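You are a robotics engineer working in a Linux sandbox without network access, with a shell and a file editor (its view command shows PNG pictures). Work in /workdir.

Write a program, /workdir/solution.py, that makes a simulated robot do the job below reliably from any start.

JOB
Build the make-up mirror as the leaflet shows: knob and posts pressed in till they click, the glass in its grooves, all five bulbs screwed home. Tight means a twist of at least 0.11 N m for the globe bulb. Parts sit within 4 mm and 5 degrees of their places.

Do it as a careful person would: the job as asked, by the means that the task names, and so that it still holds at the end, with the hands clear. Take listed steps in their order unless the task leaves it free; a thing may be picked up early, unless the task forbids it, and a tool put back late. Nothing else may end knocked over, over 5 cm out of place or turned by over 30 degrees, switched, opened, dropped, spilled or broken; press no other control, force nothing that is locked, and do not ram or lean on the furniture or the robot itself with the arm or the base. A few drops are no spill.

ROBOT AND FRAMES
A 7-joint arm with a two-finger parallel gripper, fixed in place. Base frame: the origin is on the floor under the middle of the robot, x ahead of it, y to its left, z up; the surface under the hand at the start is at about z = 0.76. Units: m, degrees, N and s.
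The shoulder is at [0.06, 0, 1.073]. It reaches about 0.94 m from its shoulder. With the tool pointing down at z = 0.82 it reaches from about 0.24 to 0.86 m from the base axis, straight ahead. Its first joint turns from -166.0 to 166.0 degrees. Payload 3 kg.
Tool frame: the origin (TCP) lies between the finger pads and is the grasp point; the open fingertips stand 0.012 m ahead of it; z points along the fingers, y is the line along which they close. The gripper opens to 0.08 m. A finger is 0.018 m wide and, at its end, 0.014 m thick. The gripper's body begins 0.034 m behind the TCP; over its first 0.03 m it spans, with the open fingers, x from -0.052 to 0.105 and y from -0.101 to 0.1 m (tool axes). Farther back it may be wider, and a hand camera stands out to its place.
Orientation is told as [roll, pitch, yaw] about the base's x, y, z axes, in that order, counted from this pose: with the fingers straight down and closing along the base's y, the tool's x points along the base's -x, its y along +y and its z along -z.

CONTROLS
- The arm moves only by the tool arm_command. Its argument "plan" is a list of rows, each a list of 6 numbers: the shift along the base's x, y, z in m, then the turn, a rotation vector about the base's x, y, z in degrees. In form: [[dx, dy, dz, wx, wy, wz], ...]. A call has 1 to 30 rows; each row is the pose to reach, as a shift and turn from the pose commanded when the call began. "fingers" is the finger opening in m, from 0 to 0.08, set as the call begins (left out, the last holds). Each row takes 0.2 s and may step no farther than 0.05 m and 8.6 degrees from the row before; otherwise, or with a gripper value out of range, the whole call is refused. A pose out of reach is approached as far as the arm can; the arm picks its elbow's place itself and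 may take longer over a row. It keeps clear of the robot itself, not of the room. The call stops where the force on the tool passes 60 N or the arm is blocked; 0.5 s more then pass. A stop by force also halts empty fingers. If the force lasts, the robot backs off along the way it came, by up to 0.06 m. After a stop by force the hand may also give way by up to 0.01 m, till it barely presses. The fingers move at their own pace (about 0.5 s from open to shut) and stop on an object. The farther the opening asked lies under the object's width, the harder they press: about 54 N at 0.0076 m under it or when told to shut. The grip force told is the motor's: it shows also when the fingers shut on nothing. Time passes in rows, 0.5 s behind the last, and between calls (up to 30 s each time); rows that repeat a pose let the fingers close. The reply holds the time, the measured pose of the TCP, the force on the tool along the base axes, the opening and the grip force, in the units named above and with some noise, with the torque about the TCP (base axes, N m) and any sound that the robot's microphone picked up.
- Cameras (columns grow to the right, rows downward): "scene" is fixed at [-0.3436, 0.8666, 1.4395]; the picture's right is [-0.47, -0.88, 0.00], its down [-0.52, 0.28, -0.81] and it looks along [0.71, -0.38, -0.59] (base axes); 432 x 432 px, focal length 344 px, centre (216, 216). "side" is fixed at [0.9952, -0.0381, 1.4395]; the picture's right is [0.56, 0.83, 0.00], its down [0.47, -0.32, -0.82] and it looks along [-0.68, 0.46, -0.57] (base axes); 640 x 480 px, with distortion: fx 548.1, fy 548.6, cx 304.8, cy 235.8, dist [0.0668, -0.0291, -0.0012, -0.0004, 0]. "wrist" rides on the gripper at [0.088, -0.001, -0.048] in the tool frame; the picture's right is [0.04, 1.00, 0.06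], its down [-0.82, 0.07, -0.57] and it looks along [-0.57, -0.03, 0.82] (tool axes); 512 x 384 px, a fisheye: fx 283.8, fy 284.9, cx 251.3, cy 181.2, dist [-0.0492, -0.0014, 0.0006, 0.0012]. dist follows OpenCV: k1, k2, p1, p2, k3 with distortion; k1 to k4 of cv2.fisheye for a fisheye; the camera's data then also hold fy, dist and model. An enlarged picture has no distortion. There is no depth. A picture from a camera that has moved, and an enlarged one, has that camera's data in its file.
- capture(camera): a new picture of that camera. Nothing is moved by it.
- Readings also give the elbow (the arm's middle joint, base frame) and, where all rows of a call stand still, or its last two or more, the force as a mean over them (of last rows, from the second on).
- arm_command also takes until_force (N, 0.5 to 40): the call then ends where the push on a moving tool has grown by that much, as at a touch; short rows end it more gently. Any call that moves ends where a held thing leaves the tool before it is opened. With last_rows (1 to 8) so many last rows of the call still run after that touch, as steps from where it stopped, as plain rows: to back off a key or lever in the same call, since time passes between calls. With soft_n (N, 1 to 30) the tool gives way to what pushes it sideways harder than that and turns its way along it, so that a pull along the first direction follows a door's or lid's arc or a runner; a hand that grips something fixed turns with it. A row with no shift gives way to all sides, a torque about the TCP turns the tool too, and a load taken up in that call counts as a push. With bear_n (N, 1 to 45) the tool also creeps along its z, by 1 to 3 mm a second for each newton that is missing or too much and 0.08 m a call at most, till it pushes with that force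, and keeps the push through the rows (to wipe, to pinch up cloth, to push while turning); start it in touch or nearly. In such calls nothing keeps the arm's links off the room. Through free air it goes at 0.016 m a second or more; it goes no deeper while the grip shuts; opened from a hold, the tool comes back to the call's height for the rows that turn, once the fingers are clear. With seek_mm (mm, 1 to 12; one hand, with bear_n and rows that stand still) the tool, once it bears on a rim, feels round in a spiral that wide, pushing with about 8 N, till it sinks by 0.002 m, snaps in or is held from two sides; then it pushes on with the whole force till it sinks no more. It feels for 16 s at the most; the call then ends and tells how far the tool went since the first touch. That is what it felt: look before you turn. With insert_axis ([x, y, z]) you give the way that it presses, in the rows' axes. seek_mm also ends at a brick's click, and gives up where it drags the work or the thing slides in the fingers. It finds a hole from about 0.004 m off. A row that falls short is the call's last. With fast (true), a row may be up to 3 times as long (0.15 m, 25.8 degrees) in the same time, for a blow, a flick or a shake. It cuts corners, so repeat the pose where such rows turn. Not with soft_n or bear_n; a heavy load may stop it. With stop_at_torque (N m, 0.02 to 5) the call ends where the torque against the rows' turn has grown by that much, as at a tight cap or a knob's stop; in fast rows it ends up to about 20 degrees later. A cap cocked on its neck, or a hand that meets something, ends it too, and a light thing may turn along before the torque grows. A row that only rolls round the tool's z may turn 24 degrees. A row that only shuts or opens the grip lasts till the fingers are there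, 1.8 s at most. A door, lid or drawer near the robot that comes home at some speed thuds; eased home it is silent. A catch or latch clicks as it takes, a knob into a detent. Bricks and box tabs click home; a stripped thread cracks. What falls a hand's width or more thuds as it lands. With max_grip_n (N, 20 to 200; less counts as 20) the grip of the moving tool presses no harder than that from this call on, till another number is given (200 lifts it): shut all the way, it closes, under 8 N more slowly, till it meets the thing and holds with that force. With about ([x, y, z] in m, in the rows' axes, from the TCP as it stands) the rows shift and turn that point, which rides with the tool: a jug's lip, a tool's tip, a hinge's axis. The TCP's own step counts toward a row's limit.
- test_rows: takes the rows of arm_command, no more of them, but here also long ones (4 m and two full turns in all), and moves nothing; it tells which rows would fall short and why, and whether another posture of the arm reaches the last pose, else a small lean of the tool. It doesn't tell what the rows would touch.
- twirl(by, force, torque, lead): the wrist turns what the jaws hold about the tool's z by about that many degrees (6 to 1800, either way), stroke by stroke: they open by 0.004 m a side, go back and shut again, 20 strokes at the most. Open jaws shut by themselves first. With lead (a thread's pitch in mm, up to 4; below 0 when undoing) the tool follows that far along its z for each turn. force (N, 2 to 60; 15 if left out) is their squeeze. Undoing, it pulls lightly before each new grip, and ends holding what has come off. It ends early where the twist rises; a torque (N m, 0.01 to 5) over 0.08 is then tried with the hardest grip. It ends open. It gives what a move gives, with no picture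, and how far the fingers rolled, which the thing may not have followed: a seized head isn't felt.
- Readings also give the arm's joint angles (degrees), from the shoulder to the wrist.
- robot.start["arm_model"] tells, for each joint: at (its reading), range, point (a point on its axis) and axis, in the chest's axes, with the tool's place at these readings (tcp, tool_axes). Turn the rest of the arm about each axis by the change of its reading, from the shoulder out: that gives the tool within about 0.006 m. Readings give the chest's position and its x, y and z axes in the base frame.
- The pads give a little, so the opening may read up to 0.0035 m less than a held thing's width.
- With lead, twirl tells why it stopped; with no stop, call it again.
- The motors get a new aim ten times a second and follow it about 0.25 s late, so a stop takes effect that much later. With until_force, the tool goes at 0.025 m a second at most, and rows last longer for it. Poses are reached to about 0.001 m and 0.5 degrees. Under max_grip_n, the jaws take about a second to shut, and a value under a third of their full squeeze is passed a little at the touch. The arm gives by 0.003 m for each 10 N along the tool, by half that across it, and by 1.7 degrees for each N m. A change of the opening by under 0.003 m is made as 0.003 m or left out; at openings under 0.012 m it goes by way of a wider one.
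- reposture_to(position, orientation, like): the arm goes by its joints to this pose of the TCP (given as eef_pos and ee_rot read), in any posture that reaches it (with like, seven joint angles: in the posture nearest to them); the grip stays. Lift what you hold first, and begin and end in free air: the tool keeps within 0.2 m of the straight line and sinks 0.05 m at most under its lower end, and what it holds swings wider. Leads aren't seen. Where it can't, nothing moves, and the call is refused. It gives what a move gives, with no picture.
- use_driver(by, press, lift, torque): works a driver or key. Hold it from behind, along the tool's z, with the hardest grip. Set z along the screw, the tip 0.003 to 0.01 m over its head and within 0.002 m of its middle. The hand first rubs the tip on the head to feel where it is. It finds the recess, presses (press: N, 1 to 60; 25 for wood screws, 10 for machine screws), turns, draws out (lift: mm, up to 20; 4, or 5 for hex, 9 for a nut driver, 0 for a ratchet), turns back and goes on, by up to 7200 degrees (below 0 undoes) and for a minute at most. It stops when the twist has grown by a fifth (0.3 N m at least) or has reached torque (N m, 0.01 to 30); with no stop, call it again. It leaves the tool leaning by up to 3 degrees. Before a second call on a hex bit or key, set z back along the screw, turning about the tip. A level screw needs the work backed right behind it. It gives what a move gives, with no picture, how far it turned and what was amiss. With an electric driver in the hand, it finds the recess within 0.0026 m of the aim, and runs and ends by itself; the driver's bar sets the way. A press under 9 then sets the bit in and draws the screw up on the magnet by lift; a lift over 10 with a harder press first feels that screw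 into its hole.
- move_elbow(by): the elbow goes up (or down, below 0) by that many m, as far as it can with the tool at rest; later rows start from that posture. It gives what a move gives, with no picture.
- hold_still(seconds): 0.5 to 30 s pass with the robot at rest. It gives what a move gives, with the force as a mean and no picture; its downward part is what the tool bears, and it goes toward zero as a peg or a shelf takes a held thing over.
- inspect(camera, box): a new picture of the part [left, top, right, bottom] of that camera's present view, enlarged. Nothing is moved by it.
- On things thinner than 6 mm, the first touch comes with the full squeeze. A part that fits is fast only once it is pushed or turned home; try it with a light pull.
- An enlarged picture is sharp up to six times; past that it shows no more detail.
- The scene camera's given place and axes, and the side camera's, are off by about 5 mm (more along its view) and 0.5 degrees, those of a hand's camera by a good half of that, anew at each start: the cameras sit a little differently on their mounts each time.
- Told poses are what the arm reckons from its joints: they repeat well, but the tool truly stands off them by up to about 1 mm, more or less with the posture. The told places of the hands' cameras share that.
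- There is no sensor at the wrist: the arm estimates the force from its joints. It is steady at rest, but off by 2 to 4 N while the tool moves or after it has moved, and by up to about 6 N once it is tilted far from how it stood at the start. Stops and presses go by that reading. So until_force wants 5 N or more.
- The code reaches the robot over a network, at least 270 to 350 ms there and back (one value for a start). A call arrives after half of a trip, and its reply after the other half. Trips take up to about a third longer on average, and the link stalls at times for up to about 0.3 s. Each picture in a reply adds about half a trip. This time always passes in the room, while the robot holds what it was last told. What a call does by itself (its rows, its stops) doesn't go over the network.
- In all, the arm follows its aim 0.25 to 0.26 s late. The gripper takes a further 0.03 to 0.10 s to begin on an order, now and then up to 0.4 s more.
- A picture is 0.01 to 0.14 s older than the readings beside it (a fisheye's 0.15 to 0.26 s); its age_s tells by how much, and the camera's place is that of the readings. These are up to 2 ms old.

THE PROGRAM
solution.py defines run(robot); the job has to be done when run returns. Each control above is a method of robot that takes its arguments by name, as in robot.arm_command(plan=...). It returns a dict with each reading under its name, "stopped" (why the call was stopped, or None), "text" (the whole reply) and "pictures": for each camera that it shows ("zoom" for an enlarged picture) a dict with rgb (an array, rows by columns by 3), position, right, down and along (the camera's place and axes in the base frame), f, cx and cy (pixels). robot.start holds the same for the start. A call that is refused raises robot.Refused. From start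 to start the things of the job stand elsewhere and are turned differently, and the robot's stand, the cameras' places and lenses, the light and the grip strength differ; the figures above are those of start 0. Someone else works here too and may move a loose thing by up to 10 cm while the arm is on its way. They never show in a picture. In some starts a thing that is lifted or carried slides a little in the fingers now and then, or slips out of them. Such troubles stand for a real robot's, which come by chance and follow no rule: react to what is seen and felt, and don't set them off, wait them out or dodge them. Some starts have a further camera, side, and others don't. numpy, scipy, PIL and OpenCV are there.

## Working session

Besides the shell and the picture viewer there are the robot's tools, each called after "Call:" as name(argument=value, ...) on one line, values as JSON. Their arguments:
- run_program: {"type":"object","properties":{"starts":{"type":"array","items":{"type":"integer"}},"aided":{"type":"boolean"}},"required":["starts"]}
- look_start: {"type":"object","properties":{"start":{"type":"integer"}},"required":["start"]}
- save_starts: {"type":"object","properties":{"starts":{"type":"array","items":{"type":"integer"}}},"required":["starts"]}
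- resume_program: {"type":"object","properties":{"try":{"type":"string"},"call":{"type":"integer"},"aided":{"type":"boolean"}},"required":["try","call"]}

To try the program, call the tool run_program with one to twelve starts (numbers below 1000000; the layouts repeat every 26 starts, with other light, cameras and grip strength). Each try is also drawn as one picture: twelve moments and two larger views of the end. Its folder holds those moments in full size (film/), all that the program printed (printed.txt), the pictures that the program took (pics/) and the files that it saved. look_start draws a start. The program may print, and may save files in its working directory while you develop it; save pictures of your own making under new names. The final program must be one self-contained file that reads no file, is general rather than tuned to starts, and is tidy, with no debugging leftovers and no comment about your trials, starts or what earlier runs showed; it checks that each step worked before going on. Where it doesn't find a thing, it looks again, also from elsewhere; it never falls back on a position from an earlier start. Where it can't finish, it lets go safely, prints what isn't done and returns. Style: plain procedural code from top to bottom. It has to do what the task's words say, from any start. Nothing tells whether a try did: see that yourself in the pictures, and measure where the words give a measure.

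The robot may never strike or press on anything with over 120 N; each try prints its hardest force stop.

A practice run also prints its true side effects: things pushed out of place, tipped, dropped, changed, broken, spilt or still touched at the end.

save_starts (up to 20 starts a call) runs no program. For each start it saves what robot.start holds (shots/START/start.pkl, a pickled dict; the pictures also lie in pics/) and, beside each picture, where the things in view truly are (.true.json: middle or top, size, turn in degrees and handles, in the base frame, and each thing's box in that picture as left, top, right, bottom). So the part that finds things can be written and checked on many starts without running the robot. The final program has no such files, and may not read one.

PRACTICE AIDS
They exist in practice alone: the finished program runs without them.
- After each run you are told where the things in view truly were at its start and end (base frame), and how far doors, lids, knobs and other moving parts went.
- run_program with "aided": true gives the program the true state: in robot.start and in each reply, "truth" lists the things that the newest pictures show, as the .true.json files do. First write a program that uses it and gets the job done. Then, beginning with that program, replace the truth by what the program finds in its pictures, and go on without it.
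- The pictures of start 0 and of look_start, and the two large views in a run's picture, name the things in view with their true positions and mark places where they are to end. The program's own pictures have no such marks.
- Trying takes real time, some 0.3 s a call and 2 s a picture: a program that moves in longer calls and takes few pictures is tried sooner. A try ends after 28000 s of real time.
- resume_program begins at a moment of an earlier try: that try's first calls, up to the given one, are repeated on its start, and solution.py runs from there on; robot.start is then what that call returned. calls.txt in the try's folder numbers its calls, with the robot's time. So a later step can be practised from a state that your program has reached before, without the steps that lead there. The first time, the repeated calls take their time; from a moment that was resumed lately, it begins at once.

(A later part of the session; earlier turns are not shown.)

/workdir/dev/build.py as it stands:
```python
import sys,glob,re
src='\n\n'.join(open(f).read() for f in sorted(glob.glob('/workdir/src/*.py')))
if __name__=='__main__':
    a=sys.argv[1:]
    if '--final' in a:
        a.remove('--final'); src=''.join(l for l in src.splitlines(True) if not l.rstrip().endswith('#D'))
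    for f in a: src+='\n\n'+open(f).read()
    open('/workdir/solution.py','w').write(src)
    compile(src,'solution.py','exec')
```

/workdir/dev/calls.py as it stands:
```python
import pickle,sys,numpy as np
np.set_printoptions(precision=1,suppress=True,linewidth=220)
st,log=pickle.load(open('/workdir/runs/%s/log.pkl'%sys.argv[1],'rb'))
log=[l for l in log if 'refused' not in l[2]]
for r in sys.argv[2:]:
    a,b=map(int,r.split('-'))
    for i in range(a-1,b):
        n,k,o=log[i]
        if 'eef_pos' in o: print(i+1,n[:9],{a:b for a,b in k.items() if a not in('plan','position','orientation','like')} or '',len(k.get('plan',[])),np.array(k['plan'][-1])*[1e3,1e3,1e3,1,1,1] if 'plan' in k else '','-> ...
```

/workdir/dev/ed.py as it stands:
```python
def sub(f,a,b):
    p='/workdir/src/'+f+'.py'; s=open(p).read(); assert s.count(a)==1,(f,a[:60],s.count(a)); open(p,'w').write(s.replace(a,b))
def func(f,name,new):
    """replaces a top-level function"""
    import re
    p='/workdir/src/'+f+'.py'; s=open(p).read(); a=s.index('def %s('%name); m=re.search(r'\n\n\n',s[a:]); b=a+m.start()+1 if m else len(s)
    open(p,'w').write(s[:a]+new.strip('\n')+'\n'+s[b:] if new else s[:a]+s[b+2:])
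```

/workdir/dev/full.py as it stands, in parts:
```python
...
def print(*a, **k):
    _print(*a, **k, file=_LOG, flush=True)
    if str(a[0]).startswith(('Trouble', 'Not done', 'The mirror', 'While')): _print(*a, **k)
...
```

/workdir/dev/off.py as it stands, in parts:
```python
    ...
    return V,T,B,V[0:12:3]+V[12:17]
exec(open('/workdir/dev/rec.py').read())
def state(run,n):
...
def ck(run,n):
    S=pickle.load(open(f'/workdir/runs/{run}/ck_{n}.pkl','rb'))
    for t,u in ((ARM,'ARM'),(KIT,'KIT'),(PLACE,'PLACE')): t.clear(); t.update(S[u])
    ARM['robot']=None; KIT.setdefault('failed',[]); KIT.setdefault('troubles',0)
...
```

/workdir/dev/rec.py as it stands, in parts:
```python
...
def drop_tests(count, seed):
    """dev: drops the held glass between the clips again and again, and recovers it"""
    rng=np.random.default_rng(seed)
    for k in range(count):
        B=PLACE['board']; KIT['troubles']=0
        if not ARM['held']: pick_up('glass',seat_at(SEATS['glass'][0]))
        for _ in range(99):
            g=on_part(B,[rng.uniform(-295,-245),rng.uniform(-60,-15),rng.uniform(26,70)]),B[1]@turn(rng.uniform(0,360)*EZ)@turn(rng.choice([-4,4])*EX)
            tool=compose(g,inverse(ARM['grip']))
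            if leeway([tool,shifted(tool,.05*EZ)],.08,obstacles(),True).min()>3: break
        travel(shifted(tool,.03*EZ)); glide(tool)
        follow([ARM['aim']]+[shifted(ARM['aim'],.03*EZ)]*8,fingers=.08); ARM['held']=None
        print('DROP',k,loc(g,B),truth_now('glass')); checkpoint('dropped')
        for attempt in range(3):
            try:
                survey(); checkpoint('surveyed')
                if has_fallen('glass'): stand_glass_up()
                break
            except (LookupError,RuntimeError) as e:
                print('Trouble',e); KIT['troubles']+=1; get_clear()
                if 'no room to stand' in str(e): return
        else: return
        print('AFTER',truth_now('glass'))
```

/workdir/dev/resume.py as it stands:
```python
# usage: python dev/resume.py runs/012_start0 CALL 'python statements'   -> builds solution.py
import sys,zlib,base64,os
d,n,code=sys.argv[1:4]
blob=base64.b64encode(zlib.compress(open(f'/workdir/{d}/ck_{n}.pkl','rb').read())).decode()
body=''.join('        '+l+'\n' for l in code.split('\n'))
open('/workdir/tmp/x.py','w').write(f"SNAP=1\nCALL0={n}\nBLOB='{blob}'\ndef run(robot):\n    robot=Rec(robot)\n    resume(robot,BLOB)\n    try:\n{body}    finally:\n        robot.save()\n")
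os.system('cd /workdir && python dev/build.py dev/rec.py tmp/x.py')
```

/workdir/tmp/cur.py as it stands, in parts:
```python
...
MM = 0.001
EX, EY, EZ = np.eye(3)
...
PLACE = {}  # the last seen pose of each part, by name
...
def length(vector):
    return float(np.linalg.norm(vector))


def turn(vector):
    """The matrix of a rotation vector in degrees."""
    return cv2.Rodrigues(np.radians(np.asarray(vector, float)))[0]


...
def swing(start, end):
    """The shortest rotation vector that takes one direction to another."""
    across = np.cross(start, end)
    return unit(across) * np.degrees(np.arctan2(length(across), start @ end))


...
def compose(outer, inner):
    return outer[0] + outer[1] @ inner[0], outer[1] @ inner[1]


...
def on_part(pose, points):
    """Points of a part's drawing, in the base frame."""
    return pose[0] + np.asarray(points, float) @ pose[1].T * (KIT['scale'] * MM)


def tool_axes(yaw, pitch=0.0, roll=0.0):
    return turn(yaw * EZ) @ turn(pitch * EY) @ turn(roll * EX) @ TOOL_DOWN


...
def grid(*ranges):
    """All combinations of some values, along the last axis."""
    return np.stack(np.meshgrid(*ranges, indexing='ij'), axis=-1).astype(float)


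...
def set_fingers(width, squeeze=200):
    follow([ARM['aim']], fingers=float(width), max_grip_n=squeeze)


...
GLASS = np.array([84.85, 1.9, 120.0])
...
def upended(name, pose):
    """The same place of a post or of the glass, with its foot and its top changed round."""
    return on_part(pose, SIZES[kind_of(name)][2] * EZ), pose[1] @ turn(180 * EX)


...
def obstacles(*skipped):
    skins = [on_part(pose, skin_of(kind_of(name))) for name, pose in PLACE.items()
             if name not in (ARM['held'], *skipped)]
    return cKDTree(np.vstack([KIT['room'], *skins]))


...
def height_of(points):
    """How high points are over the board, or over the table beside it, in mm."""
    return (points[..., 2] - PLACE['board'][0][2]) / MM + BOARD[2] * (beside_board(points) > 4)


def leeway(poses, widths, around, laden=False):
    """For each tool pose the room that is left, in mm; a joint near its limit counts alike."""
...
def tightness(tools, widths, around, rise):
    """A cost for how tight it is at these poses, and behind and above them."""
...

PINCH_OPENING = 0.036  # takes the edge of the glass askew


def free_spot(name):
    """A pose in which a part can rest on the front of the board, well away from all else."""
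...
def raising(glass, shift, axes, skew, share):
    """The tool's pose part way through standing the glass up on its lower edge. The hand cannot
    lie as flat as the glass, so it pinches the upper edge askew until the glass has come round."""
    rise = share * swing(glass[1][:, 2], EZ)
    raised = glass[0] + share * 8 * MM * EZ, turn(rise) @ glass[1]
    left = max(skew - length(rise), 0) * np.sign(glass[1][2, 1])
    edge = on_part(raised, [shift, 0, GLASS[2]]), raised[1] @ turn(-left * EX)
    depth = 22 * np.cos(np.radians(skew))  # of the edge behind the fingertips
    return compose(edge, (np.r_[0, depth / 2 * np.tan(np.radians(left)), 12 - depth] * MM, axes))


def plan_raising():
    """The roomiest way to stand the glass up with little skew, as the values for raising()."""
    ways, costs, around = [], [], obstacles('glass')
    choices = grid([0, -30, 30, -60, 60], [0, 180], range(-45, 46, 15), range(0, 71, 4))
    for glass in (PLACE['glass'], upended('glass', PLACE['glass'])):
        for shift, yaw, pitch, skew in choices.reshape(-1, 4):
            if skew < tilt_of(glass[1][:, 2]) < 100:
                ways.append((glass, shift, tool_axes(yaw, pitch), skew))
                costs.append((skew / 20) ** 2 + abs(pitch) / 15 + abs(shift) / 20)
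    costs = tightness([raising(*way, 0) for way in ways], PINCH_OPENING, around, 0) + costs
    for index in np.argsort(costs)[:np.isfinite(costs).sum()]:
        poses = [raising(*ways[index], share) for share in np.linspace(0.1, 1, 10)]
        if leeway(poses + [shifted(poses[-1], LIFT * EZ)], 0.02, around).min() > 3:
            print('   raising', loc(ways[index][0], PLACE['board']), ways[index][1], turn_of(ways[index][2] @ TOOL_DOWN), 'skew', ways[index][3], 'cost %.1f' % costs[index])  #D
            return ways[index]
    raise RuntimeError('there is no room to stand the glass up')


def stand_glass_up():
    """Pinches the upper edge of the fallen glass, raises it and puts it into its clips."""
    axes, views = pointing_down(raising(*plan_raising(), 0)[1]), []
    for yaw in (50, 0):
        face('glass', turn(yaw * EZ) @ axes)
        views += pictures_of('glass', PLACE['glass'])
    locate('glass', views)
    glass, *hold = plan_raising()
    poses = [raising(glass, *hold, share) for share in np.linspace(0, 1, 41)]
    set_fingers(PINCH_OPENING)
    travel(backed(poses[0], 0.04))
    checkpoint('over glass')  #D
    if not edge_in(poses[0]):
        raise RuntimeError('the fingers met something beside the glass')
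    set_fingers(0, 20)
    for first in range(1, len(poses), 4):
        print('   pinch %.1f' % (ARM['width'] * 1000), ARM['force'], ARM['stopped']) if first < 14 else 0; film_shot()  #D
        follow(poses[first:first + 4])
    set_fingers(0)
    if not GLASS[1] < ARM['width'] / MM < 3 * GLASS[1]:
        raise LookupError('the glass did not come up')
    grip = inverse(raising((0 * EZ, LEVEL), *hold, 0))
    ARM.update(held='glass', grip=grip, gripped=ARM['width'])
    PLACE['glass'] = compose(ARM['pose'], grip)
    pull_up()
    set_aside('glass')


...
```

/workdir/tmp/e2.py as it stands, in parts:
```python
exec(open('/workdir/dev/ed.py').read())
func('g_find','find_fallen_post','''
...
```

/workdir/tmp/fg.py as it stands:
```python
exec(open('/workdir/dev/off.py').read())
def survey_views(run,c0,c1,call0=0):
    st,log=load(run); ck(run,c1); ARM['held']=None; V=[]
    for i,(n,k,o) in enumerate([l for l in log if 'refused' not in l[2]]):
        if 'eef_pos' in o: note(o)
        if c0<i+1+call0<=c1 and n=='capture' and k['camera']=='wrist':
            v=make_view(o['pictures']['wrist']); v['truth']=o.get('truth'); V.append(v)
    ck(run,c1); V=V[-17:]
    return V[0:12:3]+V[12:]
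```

```bash
cd /workdir && cat > tmp/e3.py <<'E'
exec(open('/workdir/dev/ed.py').read())
sub('i_room','''    return compose(edge, (np.r_[0, depth / 2 * np.tan(np.radians(left)), 12 - depth] * MM, axes))''','''    aside = (depth + GLASS[1]) / 2 * np.tan(np.radians(left))
    return compose(edge, (np.array([0, aside, 12 - depth]) * MM, axes))''')
sub('i_room','''grid([0, -30, 30, -60, 60], [0, 180], range(-45, 46, 15), range(0, 71, 4))''','''grid(range(-72, 73, 24), [0, 180], range(-45, 46, 15), range(0, 79, 3))''')
E
python tmp/e3.py; cat > tmp/fg4.py <<'E'
exec(open('/workdir/tmp/fg.py').read())
for run,c in [('055_start49666',236),('047_start799517',288),('050_start796838',399)]:
    ck(run,c); t=time.time()
    g=PLACE['glass']; print([round(height_of(on_part(g,[x,0,z]))) for x in(-85,85) for z in (0,120)])
    try: plan_raising()
    except RuntimeError as e:
        print(e)
        for G in (g,upended('glass',g)):
            for s in (-72,72):
                for yaw in (0,180):
                    print(s,yaw,[round(float(leeway([raising(G,s,tool_axes(yaw),k,0)],.036,obstacles('glass'))[0]),1) for k in (66,72,78,84)])
    print(time.time()-t)
E
python tmp/fg4.py
```

```text
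[14, 17, 1, 4]
   raising (-302.0 7.7 7.0 | -84.2 27.1 157.9) -24.0 [  0. -15.   0.] skew 78.0 cost 19.1
2.0122756958007812
[23, 24, 24, 24]
   raising (-197.7 22.4 23.9 | 85.1 -30.0 160.4) 0.0 [0. 0. 0.] skew 63.0 cost 11.2
2.7586405277252197
[1, 29, 1, 28]
   raising (227.0 -84.0 1.2 | -77.2 1.0 179.2) 0.0 [0. 0. 0.] skew 48.0 cost 7.9
3.2161784172058105
```

```bash
cd /workdir && python dev/resume.py runs/055_start49666 236 "globals()['FILM']=1
try: stand_glass_up()
except (LookupError,RuntimeError) as e: print(e)
print(truth_now('glass'))"
```

```text
(no output)
```

Call:
resume_program(try="055_start49666", call=236, aided=true)

```text
start 49666: the program ran to its end; ended at 590 s after 50 calls; force stops 0; side effects: none; picture: runs/056_start49666/film.png
truly, at the start (base frame, m): mirror base middle [0.421, 0.503, 0.79], turned -49.0 degrees; mirror glass middle [0.173, 0.643, 0.831], turned -7.0 degrees; bulb rail middle [0.484, 0.211, 0.788], turned -49.0 degrees; dimmer knob middle [0.334, 0.344, 0.779], turned 165.0 degrees; grooved post middle [0.328, 0.658, 0.849], turned 131.0 degrees; grooved post middle [0.563, 0.391, 0.849], turned 132.0 degrees; globe bulb middle [0.607, 0.218, 0.801], turned -49.0 degrees; globe bulb middle [0.661, 0.15, 0.778], turned 33.0 degrees; globe bulb middle [0.366, 0.376, 0.784], turned -118.0 degrees; globe bulb middle [0.712, 0.319, 0.784], turned 113.0 degrees; globe bulb middle [0.667, 0.414, 0.78], turned 31.0 degrees; teal work board middle [0.384, 0.471, 0.779], turned -49.0 degrees
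truly, at the end (base frame, m): mirror base middle [0.417, 0.502, 0.79], turned -48.0 degrees; mirror glass middle [0.238, 0.729, 0.78], turned -68.0 degrees; bulb rail middle [0.484, 0.211, 0.788], turned -49.0 degrees; dimmer knob middle [0.394, 0.481, 0.808], turned -150.0 degrees; grooved post middle [0.373, 0.584, 0.857], turned 132.0 degrees; grooved post middle [0.494, 0.447, 0.857], turned 132.0 degrees; globe bulb middle [0.607, 0.218, 0.801], turned -49.0 degrees; globe bulb middle [0.661, 0.15, 0.778], turned 33.0 degrees; globe bulb middle [0.366, 0.376, 0.784], turned -118.0 degrees; globe bulb middle [0.712, 0.319, 0.784], turned 113.0 degrees; globe bulb middle [0.667, 0.414, 0.78], turned 31.0 degrees; teal work board middle [0.384, 0.471, 0.779], turned -49.0 degrees; checked cloth middle [0.131, 0.969, 0.767], its own corners [[0.13, 0.817, 0.768], [0.281, 0.957, 0.768], [0.134, 1.112, 0.77], [-0.017, 0.968, 0.767]], 98% lying open; nail polish cap middle [0.4, 0.923, 0.806], turned -101.0 degrees; nail polish bottle middle [0.4, 0.923, 0.786], turned -101.0 degrees; nail polish cap middle [0.42, 0.976, 0.806], turned -60.0 degrees
truly, parts that move: upper vanity chest drawer slides from 0 (shut) to 150 (open) mm: 0 at the start, 0 to 0 on the way, 0 at the end; swing mirror turns from -15 (shut) to 18 (open) degrees: 0 at the start, 0 to 0 on the way, 0 at the end; lower vanity chest drawer slides from 0 (shut) to 150 (open) mm: 0 at the start, 0 to 0 on the way, 0 at the end
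resumed; pose off [ 0.   0.4 -0.2]
   raising (-302.0 7.7 7.0 | -84.2 27.1 157.9) -24.0 [  0. -15.   0.] skew 78.0 cost 19.1
   locate glass (-263.2 77.7 11.1 | 87.3 -28.2 166.4) change (-0.7 0.9 119.8 | 179.7 -5.7 -3.6) 0.87 
   raising (-301.4 7.3 7.5 | -84.0 27.0 157.9) -24.0 [  0. -15.   0.] skew 78.0 cost 18.7
   travel: share 1.12 ends 30.0 11.1, 5 stops
== over glass: call 250, t 548, real 31
   pinch 23.8 [2.3 1.5 5.8] None
   pinch 5.9 [ 2.3  0.7 -1.1] None
   pinch 0.0 [2.4 2.3 0. ] None
   pinch 0.0 [ 1.9 -0.1 -1.4] None
the glass did not come up
glass[238 729 780] y-68 t89
```

```bash
cd /workdir && python - <<'E'
import cv2,glob,numpy as np
f=sorted(glob.glob('/workdir/runs/056_start49666/f*_film.jpg'))
cv2.imwrite('/workdir/tmp/a.png',np.hstack([cv2.imread(f[k]) for k in (0,1,2)]))
E
python dev/calls.py 056_start49666 15-22 | cut -c1-230
```

```text
15 arm_comma {'until_force': 6} 10 [ -9.2   4.1 -38.6  -0.   -0.    0.1] -> [297.1 728.3 795.3] [10.6, -10.5, 110.9] F [0.1, 0.2, -0.3] J [ 68  61   2  65  16  55 -53]  stopped in row 10: the force on the tool changed by as much a
16 arm_comma {'until_force': 6} 1 [-0.3 -0.3 -2.7  0.  -0.2 -0.2] -> [296.2 728.4 795. ] [10.2, -10.4, 110.6] F [1.2, 2.7, 3.7] J [ 68  60   1  66  16  54 -52]   
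17 arm_comma {'fingers': 0.0, 'max_grip_n': 20} 1 [0. 0. 0. 0. 0. 0.] -> [297.  727.9 796.1] [10.4, -10.4, 110.4] F [2.3, 1.5, 5.8] J [ 68  60   2  66  16  54 -52]   
21 arm_comma  4 [ 4.3  1.4 15.5  0.1  0.2 -0.4] -> [301.3 728.9 808.1] [10.3, -10.6, 110.3] F [2.3, 0.7, -1.1] J [ 68  60   2  65  16  55 -52]   
```

View /workdir/tmp/a.png

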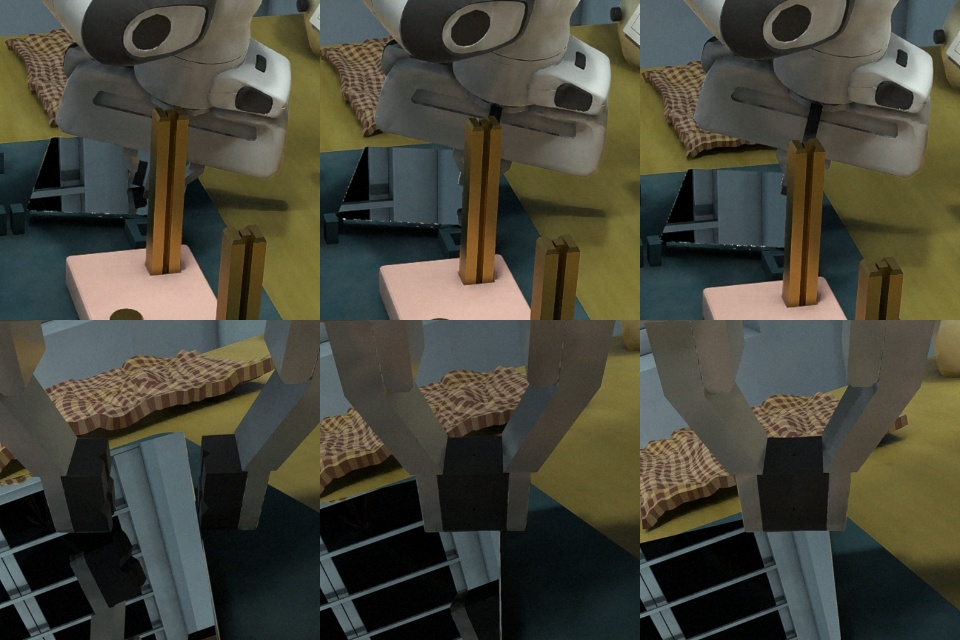

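```bash
cd /workdir && cat > tmp/e4.py <<'E'
exec(open('/workdir/dev/ed.py').read())
sub('i_room','''PINCH_OPENING = 0.036  # takes the edge of the glass askew


''','')
func('i_room','raising','''
def pinch(skew, left):
    """How far the edge of the glass lies behind the fingertips and aside of their middle, in mm,
    when it was pinched askew by one angle and is still askew by the other."""
    depth = 3 + 18 * np.cos(np.radians(skew))
    return depth, (depth + GLASS[1]) / 2 * np.tan(np.radians(left))


def pinch_opening(skew):
    return (2 * pinch(skew, skew)[1] + 13) * MM


def raising(glass, shift, axes, skew, share):
    """The tool's pose part way through standing the glass up on its lower edge. The hand cannot
    lie as flat as the glass, so it pinches the upper edge askew until the glass has come round."""
    rise = share * swing(glass[1][:, 2], EZ)
    raised = glass[0] + share * 8 * MM * EZ, turn(rise) @ glass[1]
    left = max(skew - length(rise), 0) * np.sign(glass[1][2, 1])
    edge = on_part(raised, [shift, 0, GLASS[2]]), raised[1] @ turn(-left * EX)
    (depth, aside), tips = pinch(skew, left), np.abs(axes[2]) @ [6, 0, 12]
    return compose(edge, (np.array([0, aside, tips - depth]) * MM, axes))
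''')
sub('i_room','''    costs = tightness([raising(*way, 0) for way in ways], PINCH_OPENING, around, 0) + costs''','''    widths = [pinch_opening(way[3]) for way in ways]
    costs = tightness([raising(*way, 0) for way in ways], widths, around, 0) + costs''')
sub('i_room','set_fingers(PINCH_OPENING)','set_fingers(pinch_opening(hold[2]))')
sub('i_room','abs(pitch) / 15 + abs(shift) / 20','abs(pitch) / 8 + abs(shift) / 25')
E
python tmp/e4.py; python tmp/fg4.py;  python dev/resume.py runs/055_start49666 236 "globals()['FILM']=1
try: stand_glass_up()
except (LookupError,RuntimeError) as e: print(e)
print(truth_now('glass'))"
```

```text
[14, 17, 1, 4]
   raising (-302.0 7.7 7.0 | -84.2 27.1 157.9) -48.0 [0. 0. 0.] skew 78.0 cost 19.0
1.9728169441223145
[23, 24, 24, 24]
   raising (-197.7 22.4 23.9 | 85.1 -30.0 160.4) 0.0 [0. 0. 0.] skew 63.0 cost 11.3
2.774242877960205
[1, 29, 1, 28]
   raising (227.0 -84.0 1.2 | -77.2 1.0 179.2) 0.0 [0. 0. 0.] skew 51.0 cost 7.9
3.1811795234680176
```

Call:
resume_program(try="055_start49666", call=236, aided=true)

```text
start 49666: the program ran to its end; ended at 625 s after 73 calls; force stops 0; side effects: none; picture: runs/057_start49666/film.png
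truly, at the start (base frame, m): mirror base middle [0.421, 0.503, 0.79], turned -49.0 degrees; mirror glass middle [0.173, 0.643, 0.831], turned -7.0 degrees; bulb rail middle [0.484, 0.211, 0.788], turned -49.0 degrees; dimmer knob middle [0.334, 0.344, 0.779], turned 165.0 degrees; grooved post middle [0.328, 0.658, 0.849], turned 131.0 degrees; grooved post middle [0.563, 0.391, 0.849], turned 132.0 degrees; globe bulb middle [0.607, 0.218, 0.801], turned -49.0 degrees; globe bulb middle [0.661, 0.15, 0.778], turned 33.0 degrees; globe bulb middle [0.366, 0.376, 0.784], turned -118.0 degrees; globe bulb middle [0.712, 0.319, 0.784], turned 113.0 degrees; globe bulb middle [0.667, 0.414, 0.78], turned 31.0 degrees; teal work board middle [0.384, 0.471, 0.779], turned -49.0 degrees
truly, at the end (base frame, m): mirror base middle [0.417, 0.502, 0.79], turned -48.0 degrees; mirror glass middle [0.167, 0.656, 0.831], turned -49.0 degrees; bulb rail middle [0.484, 0.211, 0.788], turned -49.0 degrees; dimmer knob middle [0.394, 0.481, 0.808], turned -150.0 degrees; grooved post middle [0.373, 0.584, 0.857], turned 132.0 degrees; grooved post middle [0.494, 0.447, 0.857], turned 132.0 degrees; globe bulb middle [0.607, 0.218, 0.801], turned -49.0 degrees; globe bulb middle [0.661, 0.15, 0.778], turned 33.0 degrees; globe bulb middle [0.366, 0.376, 0.784], turned -118.0 degrees; globe bulb middle [0.712, 0.319, 0.784], turned 113.0 degrees; globe bulb middle [0.667, 0.414, 0.78], turned 31.0 degrees; remover pad middle [0.426, 0.557, 0.77], its own corners [[0.441, 0.579, 0.77], [0.405, 0.572, 0.77], [0.411, 0.535, 0.77], [0.448, 0.542, 0.77]], 100% lying open; teal work board middle [0.384, 0.471, 0.779], turned -49.0 degrees; nail polish cap middle [0.4, 0.923, 0.806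], turned -101.0 degrees; checked cloth middle [0.131, 0.969, 0.767], its own corners [[0.13, 0.817, 0.768], [0.281, 0.957, 0.768], [0.134, 1.112, 0.77], [-0.017, 0.968, 0.767]], 98% lying open; nail polish bottle middle [0.4, 0.923, 0.786], turned -101.0 degrees
truly, parts that move: upper vanity chest drawer slides from 0 (shut) to 150 (open) mm: 0 at the start, 0 to 0 on the way, 0 at the end; lower vanity chest drawer slides from 0 (shut) to 150 (open) mm: 0 at the start, 0 to 0 on the way, 0 at the end
resumed; pose off [ 0.   0.2 -0.2]
   raising (-302.0 7.7 7.0 | -84.2 27.1 157.9) -48.0 [0. 0. 0.] skew 78.0 cost 19.0
   locate glass (-299.9 -36.3 7.8 | -84.1 27.2 157.7) change (-0.9 0.7 -0.0 | -0.1 0.0 -0.2) 0.86 
   raising (-301.2 7.5 7.8 | -84.1 27.0 157.8) -48.0 [0. 0. 0.] skew 75.0 cost 18.4
   travel: share 0.89 ends 30.0 8.9, 5 stops
== over glass: call 250, t 549, real 31
   pinch 27.1 [1.5 2.6 5.8] None
   pinch 22.1 [ 1.6 -0.5  0.6] None
   pinch 14.9 [2.2 1.9 1.5] None
   pinch 11.2 [ 1.2  1.6 -0.6] None
   setting aside glass (-300.1 -36.1 15.2 | -0.0 -0.1 157.9) to (-273.1 -81.8 0.0 | -0.0 0.0 -0.1)
   clips (0.0 -0.3 0.0 | -0.0 -0.0 0.2) 0.61
   in hand glass (7.2 -0.1 3.2 | -0.0 -3.7 0.1) 0.78 truth-est [-1.7  0.4 -1.4] tilt 2/4
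   lowered glass (2.7 0.3 2.5 | 0.1 -0.9 -0.1) [ 1.2  0.7 -2.1] 
   locate glass (-276.5 -82.1 2.6 | 2.1 0.9 180.0) change (0.7 -0.4 0.1 | -2.1 0.0 0.0) 0.94 
== glass aside: call 308, t 621, real 152
glass[167 656 831] y-49 t2
```

```bash
cd /workdir
python - <<'E'
p='/workdir/dev/rec.py'; s=open(p).read()
a="""            g=on_part(B,[rng.uniform(-295,-245),rng.uniform(-60,-15),rng.uniform(26,70)]),B[1]@turn(rng.uniform(0,360)*EZ)@turn(rng.choice([-4,4])*EX)
"""
b="""            x,y,w=rng.choice([(-267,-30,97),(-272,-53,145),(-293,-55,47),(-262,-34,114),(-275,-38,0),(-265,-44,41),(-284,-38,142),(-247,-27,75),(-262,-51,39),(-263,-14,80),(-258,-39,150),(-260,-49,71),(-248,-43,88),(-293,-50,88),(-276,-62,42),(-294,-46,25)])
            g=on_part(B,[x,y,rng.uniform(26,70)]),B[1]@turn((w+rng.choice([0,180]))*EZ)@turn(rng.choice([-4,4])*EX)
"""
assert a in s; open(p,'w').write(s.replace(a,b))
E
python dev/resume.py runs/044_start130001 247 "drop_tests(5,2)"
```

```text
(no output)
```

Call:
resume_program(try="044_start130001", call=247, aided=true)

```text
start 130001: the program ran to its end; ended at 745 s after 54 calls; force stops 0; side effects: none; picture: runs/058_start130001/film.png
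truly, at the start (base frame, m): mirror base middle [0.474, 0.57, 0.787], turned -51.0 degrees; mirror glass middle [0.224, 0.718, 0.827], turned 94.0 degrees; bulb rail middle [0.524, 0.28, 0.785], turned -51.0 degrees; dimmer knob middle [0.364, 0.403, 0.776], turned 133.0 degrees; grooved post middle [0.389, 0.727, 0.845], turned 129.0 degrees; grooved post middle [0.61, 0.453, 0.845], turned 129.0 degrees; globe bulb middle [0.676, 0.195, 0.775], turned 44.0 degrees; globe bulb middle [0.509, 0.203, 0.777], turned 15.0 degrees; globe bulb middle [0.55, 0.399, 0.797], turned -51.0 degrees; globe bulb middle [0.77, 0.44, 0.775], turned 86.0 degrees; globe bulb middle [0.683, 0.428, 0.781], turned 114.0 degrees; teal work board middle [0.437, 0.54, 0.775], turned -51.0 degrees
truly, at the end (base frame, m): mirror base middle [0.476, 0.57, 0.787], turned -51.0 degrees; mirror glass middle [0.124, 0.837, 0.767], turned 39.0 degrees; bulb rail middle [0.524, 0.28, 0.785], turned -51.0 degrees; dimmer knob middle [0.452, 0.551, 0.804], turned -108.0 degrees; grooved post middle [0.548, 0.513, 0.852], turned 129.0 degrees; grooved post middle [0.436, 0.654, 0.852], turned -51.0 degrees; globe bulb middle [0.676, 0.195, 0.775], turned 44.0 degrees; globe bulb middle [0.509, 0.203, 0.777], turned 15.0 degrees; globe bulb middle [0.285, 0.583, 0.781], turned 70.0 degrees; globe bulb middle [0.77, 0.44, 0.775], turned 86.0 degrees; globe bulb middle [0.683, 0.428, 0.781], turned 114.0 degrees; face wash tube cap middle [0.785, 0.236, 0.791], turned 127.0 degrees; face wash tube middle [0.846, 0.282, 0.776], turned 127.0 degrees; tumbler middle [1.038, 0.415, 0.808], turned 12.0 degrees
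truly, parts that move: upper vanity chest drawer slides from 0 (shut) to 150 (open) mm: 0 at the start, 0 to 0 on the way, 0 at the end; lower vanity chest drawer slides from 0 (shut) to 150 (open) mm: 0 at the start, 0 to 0 on the way, 0 at the end; swing mirror turns from -15 (shut) to 18 (open) degrees: 0 at the start, 0 to 0 on the way, 0 at the end
resumed; pose off [ 0.1 -0.1 -0.2]
DROP 0 (-293.0 -50.0 39.1 | -0.1 -4.0 88.0) glass[124 837 767] y39 t93
== dropped: call 252, t 638, real 13
   mirror (0.1 -0.6 0.0 | -0.0 -0.0 -0.1) 0.57
g0.25 r0.46 /0.38 b0.67 b0.59 b0.58 b0.55 b0.54 /0.27    fallen glass ['(-425.4 -56.4 -3.6 | 0.6 85.2 90.3)0.58', '(-421.1 -54.1 2.9 | 3.2 83.8 91.6)0.42', '(-418.5 -51.2 7.5 | 3.1 82.5 92.3)0.29']
== surveyed: call 299, t 711, real 295
Trouble there is no room to stand the glass up
```

```bash
cd /workdir && ls && ls bak runs | tail -50 && wc -l src/*.py && cat dev/build.py && cat dev/lint.py
```

```text
bak
dev
pics
runs
shots
solution.py
src
start0
tmp
047_start903400
048_start173993
048_start22602
048_start272218
048_start310512
048_start369549
048_start425105
048_start476492
048_start649057
048_start663854
048_start695721
048_start926795
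048_start978201
049_start476492
049_start663854
050_start340642
050_start349592
050_start795902
050_start796838
050_start819438
050_start891327
050_start898269
050_start979831
051_start191728
051_start205700
051_start238274
051_start292768
051_start418240
051_start485437
051_start490758
051_start500508
051_start509214
051_start669782
051_start927572
051_start957437
052_start27873
052_start379412
052_start432881
052_start583029
052_start626416
052_start722776
052_start73135
052_start84459
052_start951086
053_start799517
054_start796838
055_start49666
056_start49666
057_start49666
058_start130001
   102 src/a_head.py
   130 src/b_arm.py
   128 src/c_cam.py
   291 src/d_parts.py
    92 src/e_fit.py
   145 src/f_move.py
   393 src/g_find.py
   410 src/h_hand.py
   236 src/i_room.py
   154 src/j_steps.py
   101 src/k_run.py
  2182 total
import sys,glob,re
src='\n\n'.join(open(f).read() for f in sorted(glob.glob('/workdir/src/*.py')))
if __name__=='__main__':
    a=sys.argv[1:]
    if '--final' in a:
        a.remove('--final'); src=''.join(l for l in src.splitlines(True) if not l.rstrip().endswith('#D'))
    for f in a: src+='\n\n'+open(f).read()
    open('/workdir/solution.py','w').write(src)
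    compile(src,'solution.py','exec')
import ast,builtins,symtable,collections
src=open('/workdir/solution.py').read(); t=ast.parse(src)
loads=collections.Counter(n.id for n in ast.walk(t) if isinstance(n,ast.Name) and isinstance(n.ctx,ast.Load))
top=symtable.symtable(src,'s','exec'); G={s.get_name() for s in top.get_symbols() if s.is_assigned() or s.is_imported() or s.is_namespace()}
print('unused globals',[g for g in G if not loads[g]])
def walk(tb):
    for c in tb.get_children():
        for s in c.get_symbols():
            if s.is_global() and s.get_name() not in G and not hasattr(builtins,s.get_name()): print('undefined',c.get_name(),s.get_name())
        walk(c)
walk(top)
F={f.name for f in t.body if isinstance(f,ast.FunctionDef)}
for f in t.body:
    if isinstance(f,ast.FunctionDef):
        st={n.id for n in ast.walk(f) if isinstance(n,ast.Name) and isinstance(n.ctx,ast.Store)}|{a.arg for a in f.args.args}
        ld={n.id for n in ast.walk(f) if isinstance(n,ast.Name) and isinstance(n.ctx,ast.Load)}
        if st-ld-{'_'}: print('unused in',f.name,st-ld-{'_'})
        if st&F: print('shadows in',f.name,st&F)
print('no doc (>4 lines):',' '.join(f.name for f in t.body if isinstance(f,ast.FunctionDef) and not ast.get_docstring(f) and f.end_lineno-f.lineno>3))
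print('lines',src.count('\n'),'long',sum(len(l)>100 for l in src.split('\n')),'prints',src.count('print('),'4 blank','\n\n\n\n' in src)
```

```bash
cd /workdir && diff -ru bak/src_12 src | head -400
```

```text
diff -ru bak/src_12/d_parts.py src/d_parts.py
--- bak/src_12/d_parts.py	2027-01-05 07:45:28.369377896 +0000
+++ src/d_parts.py	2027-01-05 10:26:50.751021191 +0000
@@ -152,6 +152,11 @@
     return edges[edges[:, 2] > GLASS[2] - 1]
 
 
+def glass_face_edges(eye, sides=range(4)):
+    corners = np.array([[-1, 1, 0], [1, 1, 0], [1, 1, 1], [-1, 1, 1]]) * [1, np.sign(eye[1]), 1]
+    return np.vstack([line(corners[k - 1] * GLASS, corners[k] * GLASS, 4) for k in sides])
+
+
 def rail_edges(eye):
     """Its outline, its sockets and the globes of the bulbs that are screwed home."""
     globes = [KIT['fitted'][name] - SEATS['rail'][0] for name in KIT['fast'] if 'bulb' in name]
@@ -187,7 +192,8 @@
 
 
 DRAWINGS = {'base': base_edges, 'knob': knob_edges, 'post': post_edges, 'glass': glass_edges,
-            'rail': rail_edges, 'bulb': bulb_edges, 'clips': clips_edges}
+            'rail': rail_edges, 'bulb': bulb_edges, 'clips': clips_edges,
+            'fallen post': post_side_edges, 'fallen glass': glass_face_edges}
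 SIZES = {'base': BASE, 'knob': KNOB, 'post': POST, 'glass': GLASS, 'rail': RAIL}
 
 
@@ -203,6 +209,11 @@
     return on_part(pose, half[2] * EZ), pose[1], half * KIT['scale'] * MM
 
 
+def upended(name, pose):
+    """The same place of a post or of the glass, with its foot and its top changed round."""
+    return on_part(pose, SIZES[kind_of(name)][2] * EZ), pose[1] @ turn(180 * EX)
+
+
 def seat_at(point):
     return on_part(PLACE['base'], point), PLACE['base'][1]
 
@@ -230,14 +241,14 @@
     return tilt_of(PLACE[name][1][:, 2]) > 30
 
 
-def is_fallen_post(name):
-    return kind_of(name) == 'post' and is_lying(name)
+def has_fallen(name):
+    return tilt_of(PLACE[name][1][:, 2]) > {'post': 30, 'glass': 12}.get(kind_of(name), 180)
 
 
 def drawing_of(name):
     """A part's drawing. That of a held part leaves out what the grip turns from the camera."""
-    if is_fallen_post(name):
-        return post_side_edges
+    if name in PLACE and has_fallen(name):
+        return DRAWINGS[f'fallen {kind_of(name)}']
     if name == ARM['held']:
         camera = eye_of(view_from(inverse(ARM['grip'])))[0] / (KIT['scale'] * MM)
         if kind_of(name) == 'post':
diff -ru bak/src_12/g_find.py src/g_find.py
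--- bak/src_12/g_find.py	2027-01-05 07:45:28.369440966 +0000
+++ src/g_find.py	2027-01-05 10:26:50.750759471 +0000
@@ -194,17 +194,23 @@
     return poses
 
 
+def fallen_finds(views, kind, axes, height):
+    """Where a post or the glass may lie that is tipped to these axes, with its middle at about
+    this height: poses and their matches."""
+    lying, screens = (-SIZES[kind][2] / 2 * axes[:, 2], axes), screens_but()
+    drawing = functools.partial(moved_edges, DRAWINGS[f'fallen {kind}'], lying)
+    area = on_part(PLACE['board'], [50, 30, height]), PLACE['board'][1]
+    yaws, count, roll = (range(0, 360, 2), 24, 6) if kind == 'glass' else (range(180), 12, 0)
+    finds = [fit(views, drawing, pose, [5, 4, 8, roll, 6, 3], (8, 6, 5, 4, 3, 2, 1.5), pose, screens)
+             for pose in candidates(views, drawing, area, (0.6, 0.33), yaws, count, screens)]
+    return [((on_part(pose, lying[0]), pose[1] @ axes), match) for pose, match in finds]
+
+
 def find_fallen_post(views, name):
     """Notes where a post lies that has fallen over, flat or with one end on something."""
     screens, finds = screens_but(), []
     for roll, height in grid([0, 90], [8, 20]).reshape(-1, 2):
-        lying = -POST[2] / 2 * EX, turn(90 * EY) @ turn(roll * EZ)
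-        drawing = functools.partial(moved_edges, post_side_edges, lying)
-        area = on_part(PLACE['board'], [50, 30, height]), PLACE['board'][1]
-        for pose in candidates(views, drawing, area, (0.6, 0.33), range(180), 12, screens):
-            pose, match = fit(views, drawing, pose, [5, 4, 8, 0, 6, 3], (5, 4, 3, 2, 1.5),
-                              pivot=pose, screens=screens)
-            pose = on_part(pose, lying[0]), pose[1] @ lying[1]
+        for pose, match in fallen_finds(views, 'post', turn(90 * EY) @ turn(roll * EZ), height):
             known = any(length(box_of(other, PLACE[other])[0] - box_of(name, pose)[0]) < 0.02
                         for other in loose_parts('post'))
             if match > 0.4 and not known and plausible('post', views, pose, screens):
@@ -214,6 +220,23 @@
         PLACE[name] = best_of(finds)[0]
 
 
+def find_fallen_glass(views):
+    """Notes where the glass lies or leans. All four sides have to show, as two may by chance."""
+    screens, finds = screens_but(), []
+    for rise, height in [(0, 15), (0, 24), *((rise, rise + 2) for rise in range(0, 59, 5))]:
+        axes = turn(np.degrees(np.arccos(2 * rise / GLASS[2])) * EX)
+        for pose, _ in fallen_finds(views, 'glass', axes, height):
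+            facing = [view for view in views
+                      if abs(unit(eye_of(view)[0] - pose[0]) @ pose[1][:, 1]) > 0.25]
+            matches = sorted(fit(facing, functools.partial(glass_face_edges, sides=[side]), pose,
+                                 [0] * 6, [1.5], screens=screens)[1] for side in range(4))
+            finds.append((pose, np.mean(matches[:2])))
+    pose, match = best_of(finds)
+    print('   fallen glass', [loc(box_of('glass', p)[:2], PLACE['board']) + '%.2f' % m for p, m in sorted(finds, key=lambda f: -f[1]) if p is pose or length(box_of('glass', p)[0] - box_of('glass', pose)[0]) > .003][:3])  #D
+    if match > 0.4:
+        PLACE['glass'] = pose
+
+
 def move_mirror(pose):
     """Takes a new pose of the base, and moves all the fitted parts with it."""
     change = compose(pose, inverse(PLACE['base']))
@@ -332,6 +355,8 @@
         names = [name for name in loose if kind_of(name) == kind]
         if names:
             PLACE.update(zip(names, find_parts(views, kind, len(names))))
+    if 'glass' not in PLACE:
+        find_fallen_glass(views)
     for name in loose:
         if kind_of(name) == 'post' and name not in PLACE:
             find_fallen_post(views, name)
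diff -ru bak/src_12/h_hand.py src/h_hand.py
--- bak/src_12/h_hand.py	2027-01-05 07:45:28.369404596 +0000
+++ src/h_hand.py	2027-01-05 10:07:04.376784844 +0000
@@ -6,6 +6,7 @@
          'post': [(145 * EZ, 30), (40 * EZ, 50)],
          'fallen post': [(145 * EZ, 30), (10 * EZ, 30)],
          'glass': [(80 * EZ, 120), ([80, 0, 105], 28), ([85, 0, 10], 28)],
+         'fallen glass': [(60 * EZ, 125)],
          'rail': [(25 * EZ, 140), ([60, 0, 25], 40)],
          'bulb': [(-8 * EZ, 48)]}
 
@@ -13,7 +14,7 @@
 def pictures_of(name, pose):
     """Enlarged pictures of a part, from where the hand is."""
     side = [np.sign((compose(ARM['pose'], ARM['camera'])[0] - pose[0]) @ pose[1][:, 0]), 1, 1]
-    spots = SPOTS['fallen post' if is_fallen_post(name) else kind_of(name)]
+    spots = SPOTS[f'fallen {kind_of(name)}' if has_fallen(name) else kind_of(name)]
     return [close_view(on_part(pose, np.multiply(middle, side)), radius * MM)
             for middle, radius in spots]
 
@@ -47,9 +48,9 @@
         play[3], pivot = 2.5, (on_part(PLACE[name], GLASS[2] * EZ), PLACE[name][1])
     if kind == 'post':
         guesses.append((PLACE[name][0], PLACE[name][1] @ turn(90 * EZ)))
-    if is_fallen_post(name):  # either end may be its top
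+    if has_fallen(name):  # either end may be its top
         play, pivot = [2, 2, 3, 1, 1, 2], box_of(name, PLACE[name])[:2]
-        guesses += [(on_part(pose, POST[2] * EZ), pose[1] @ turn(180 * EX)) for pose in guesses]
+        guesses += [upended(name, pose) for pose in guesses]
     finds = [refit(name, views, guess, play, pivot) for guess in guesses]
     pose = best_of(finds)[0]
     _, match = fit(views[-1:], drawing_of(name), pose, [0.5] * 6, (1, 0.7),
@@ -154,7 +155,7 @@
     kind, part = kind_of(name), PLACE[name]
     if kind == 'bulb':
         return bulb_grasps(part, (10, 10, 10), 0) + bulb_grasps(part, (7, 2, 8), 9)
-    if is_fallen_post(name):
+    if has_fallen(name):
         return fallen_post_grasps(part)
     yaws = range(0, 360, {'knob': 15, 'post': 90}.get(kind, 180))
     shifts, grasps = {'glass': [-9], 'rail': [0, -28, 28, -52, 52]}.get(kind, [0]), []
diff -ru bak/src_12/i_room.py src/i_room.py
--- bak/src_12/i_room.py	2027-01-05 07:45:28.369470426 +0000
+++ src/i_room.py	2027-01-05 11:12:14.213516180 +0000
@@ -59,6 +59,75 @@
     checkpoint(name + ' aside')  #D
 
 
+def pinch(skew, left):
+    """How far the edge of the glass lies behind the fingertips and aside of their middle, in mm,
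+    when it was pinched askew by one angle and is still askew by the other."""
+    depth = 3 + 18 * np.cos(np.radians(skew))
+    return depth, (depth + GLASS[1]) / 2 * np.tan(np.radians(left))
+
+
+def pinch_opening(skew):
+    return (2 * pinch(skew, skew)[1] + 13) * MM
+
+
+def raising(glass, shift, axes, skew, share):
+    """The tool's pose part way through standing the glass up on its lower edge. The hand cannot
+    lie as flat as the glass, so it pinches the upper edge askew until the glass has come round."""
+    rise = share * swing(glass[1][:, 2], EZ)
+    raised = glass[0] + share * 8 * MM * EZ, turn(rise) @ glass[1]
+    left = max(skew - length(rise), 0) * np.sign(glass[1][2, 1])
+    edge = on_part(raised, [shift, 0, GLASS[2]]), raised[1] @ turn(-left * EX)
+    (depth, aside), tips = pinch(skew, left), np.abs(axes[2]) @ [6, 0, 12]
+    return compose(edge, (np.array([0, aside, tips - depth]) * MM, axes))
+
+
+def plan_raising():
+    """The roomiest way to stand the glass up with little skew, as the values for raising()."""
+    ways, costs, around = [], [], obstacles('glass')
+    choices = grid(range(-72, 73, 24), [0, 180], range(-45, 46, 15), range(0, 79, 3))
+    for glass in (PLACE['glass'], upended('glass', PLACE['glass'])):
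+        for shift, yaw, pitch, skew in choices.reshape(-1, 4):
+            if skew < tilt_of(glass[1][:, 2]) < 100:
+                ways.append((glass, shift, tool_axes(yaw, pitch), skew))
+                costs.append((skew / 20) ** 2 + abs(pitch) / 8 + abs(shift) / 25)
+    widths = [pinch_opening(way[3]) for way in ways]
+    costs = tightness([raising(*way, 0) for way in ways], widths, around, 0) + costs
+    for index in np.argsort(costs)[:np.isfinite(costs).sum()]:
+        poses = [raising(*ways[index], share) for share in np.linspace(0.1, 1, 10)]
+        if leeway(poses + [shifted(poses[-1], LIFT * EZ)], 0.02, around).min() > 3:
+            print('   raising', loc(ways[index][0], PLACE['board']), ways[index][1], turn_of(ways[index][2] @ TOOL_DOWN), 'skew', ways[index][3], 'cost %.1f' % costs[index])  #D
+            return ways[index]
+    raise RuntimeError('there is no room to stand the glass up')
+
+
+def stand_glass_up():
+    """Pinches the upper edge of the fallen glass, raises it and puts it into its clips."""
+    axes, views = pointing_down(raising(*plan_raising(), 0)[1]), []
+    for yaw in (50, 0):
+        face('glass', turn(yaw * EZ) @ axes)
+        views += pictures_of('glass', PLACE['glass'])
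+    locate('glass', views)
+    glass, *hold = plan_raising()
+    poses = [raising(glass, *hold, share) for share in np.linspace(0, 1, 41)]
+    set_fingers(pinch_opening(hold[2]))
+    travel(backed(poses[0], 0.04))
+    checkpoint('over glass')  #D
+    if not edge_in(poses[0]):
+        raise RuntimeError('the fingers met something beside the glass')
+    set_fingers(0, 20)
+    for first in range(1, len(poses), 4):
+        print('   pinch %.1f' % (ARM['width'] * 1000), ARM['force'], ARM['stopped']) if first < 14 else 0; film_shot()  #D
+        follow(poses[first:first + 4])
+    set_fingers(0)
+    if not GLASS[1] < ARM['width'] / MM < 3 * GLASS[1]:
+        raise LookupError('the glass did not come up')
+    grip = inverse(raising((0 * EZ, LEVEL), *hold, 0))
+    ARM.update(held='glass', grip=grip, gripped=ARM['width'])
+    PLACE['glass'] = compose(ARM['pose'], grip)
+    pull_up()
+    set_aside('glass')
+
+
 def rock_post():
     """Rocks the gripped post about its foot, under a pull that is too light to lift the board.
     Tells whether it came out."""
diff -ru bak/src_12/j_steps.py src/j_steps.py
--- bak/src_12/j_steps.py	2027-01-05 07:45:28.369527806 +0000
+++ src/j_steps.py	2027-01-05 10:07:04.368453435 +0000
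@@ -43,7 +43,7 @@
     """Takes a part to its seat, and presses it home if it is one that clicks."""
     kind = kind_of(name)
     depth = HANDLING[kind]['depth'] * KIT['scale'] * MM
-    if is_fallen_post(name):
+    if has_fallen(name):
         set_aside(name)
     if not ARM['held'] and not pick_up(name, seat_at(point)):
         work_loose(name, seat_at(point))
diff -ru bak/src_12/k_run.py src/k_run.py
--- bak/src_12/k_run.py	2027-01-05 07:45:28.369500906 +0000
+++ src/k_run.py	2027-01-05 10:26:50.751584781 +0000
@@ -31,6 +31,8 @@
                 set_aside(ARM['held'])
             if not KIT['surveyed']:
                 survey()
+            if loose_parts('glass') and has_fallen('glass') and not ARM['held']:
+                stand_glass_up()
             waiting = clear_back() if kind in ('post', 'glass', 'rail') and not ARM['held'] else []
             if kind == 'post' and len(vacant(kind)) == 2 and not ARM['held']:
                 draw_near()
```

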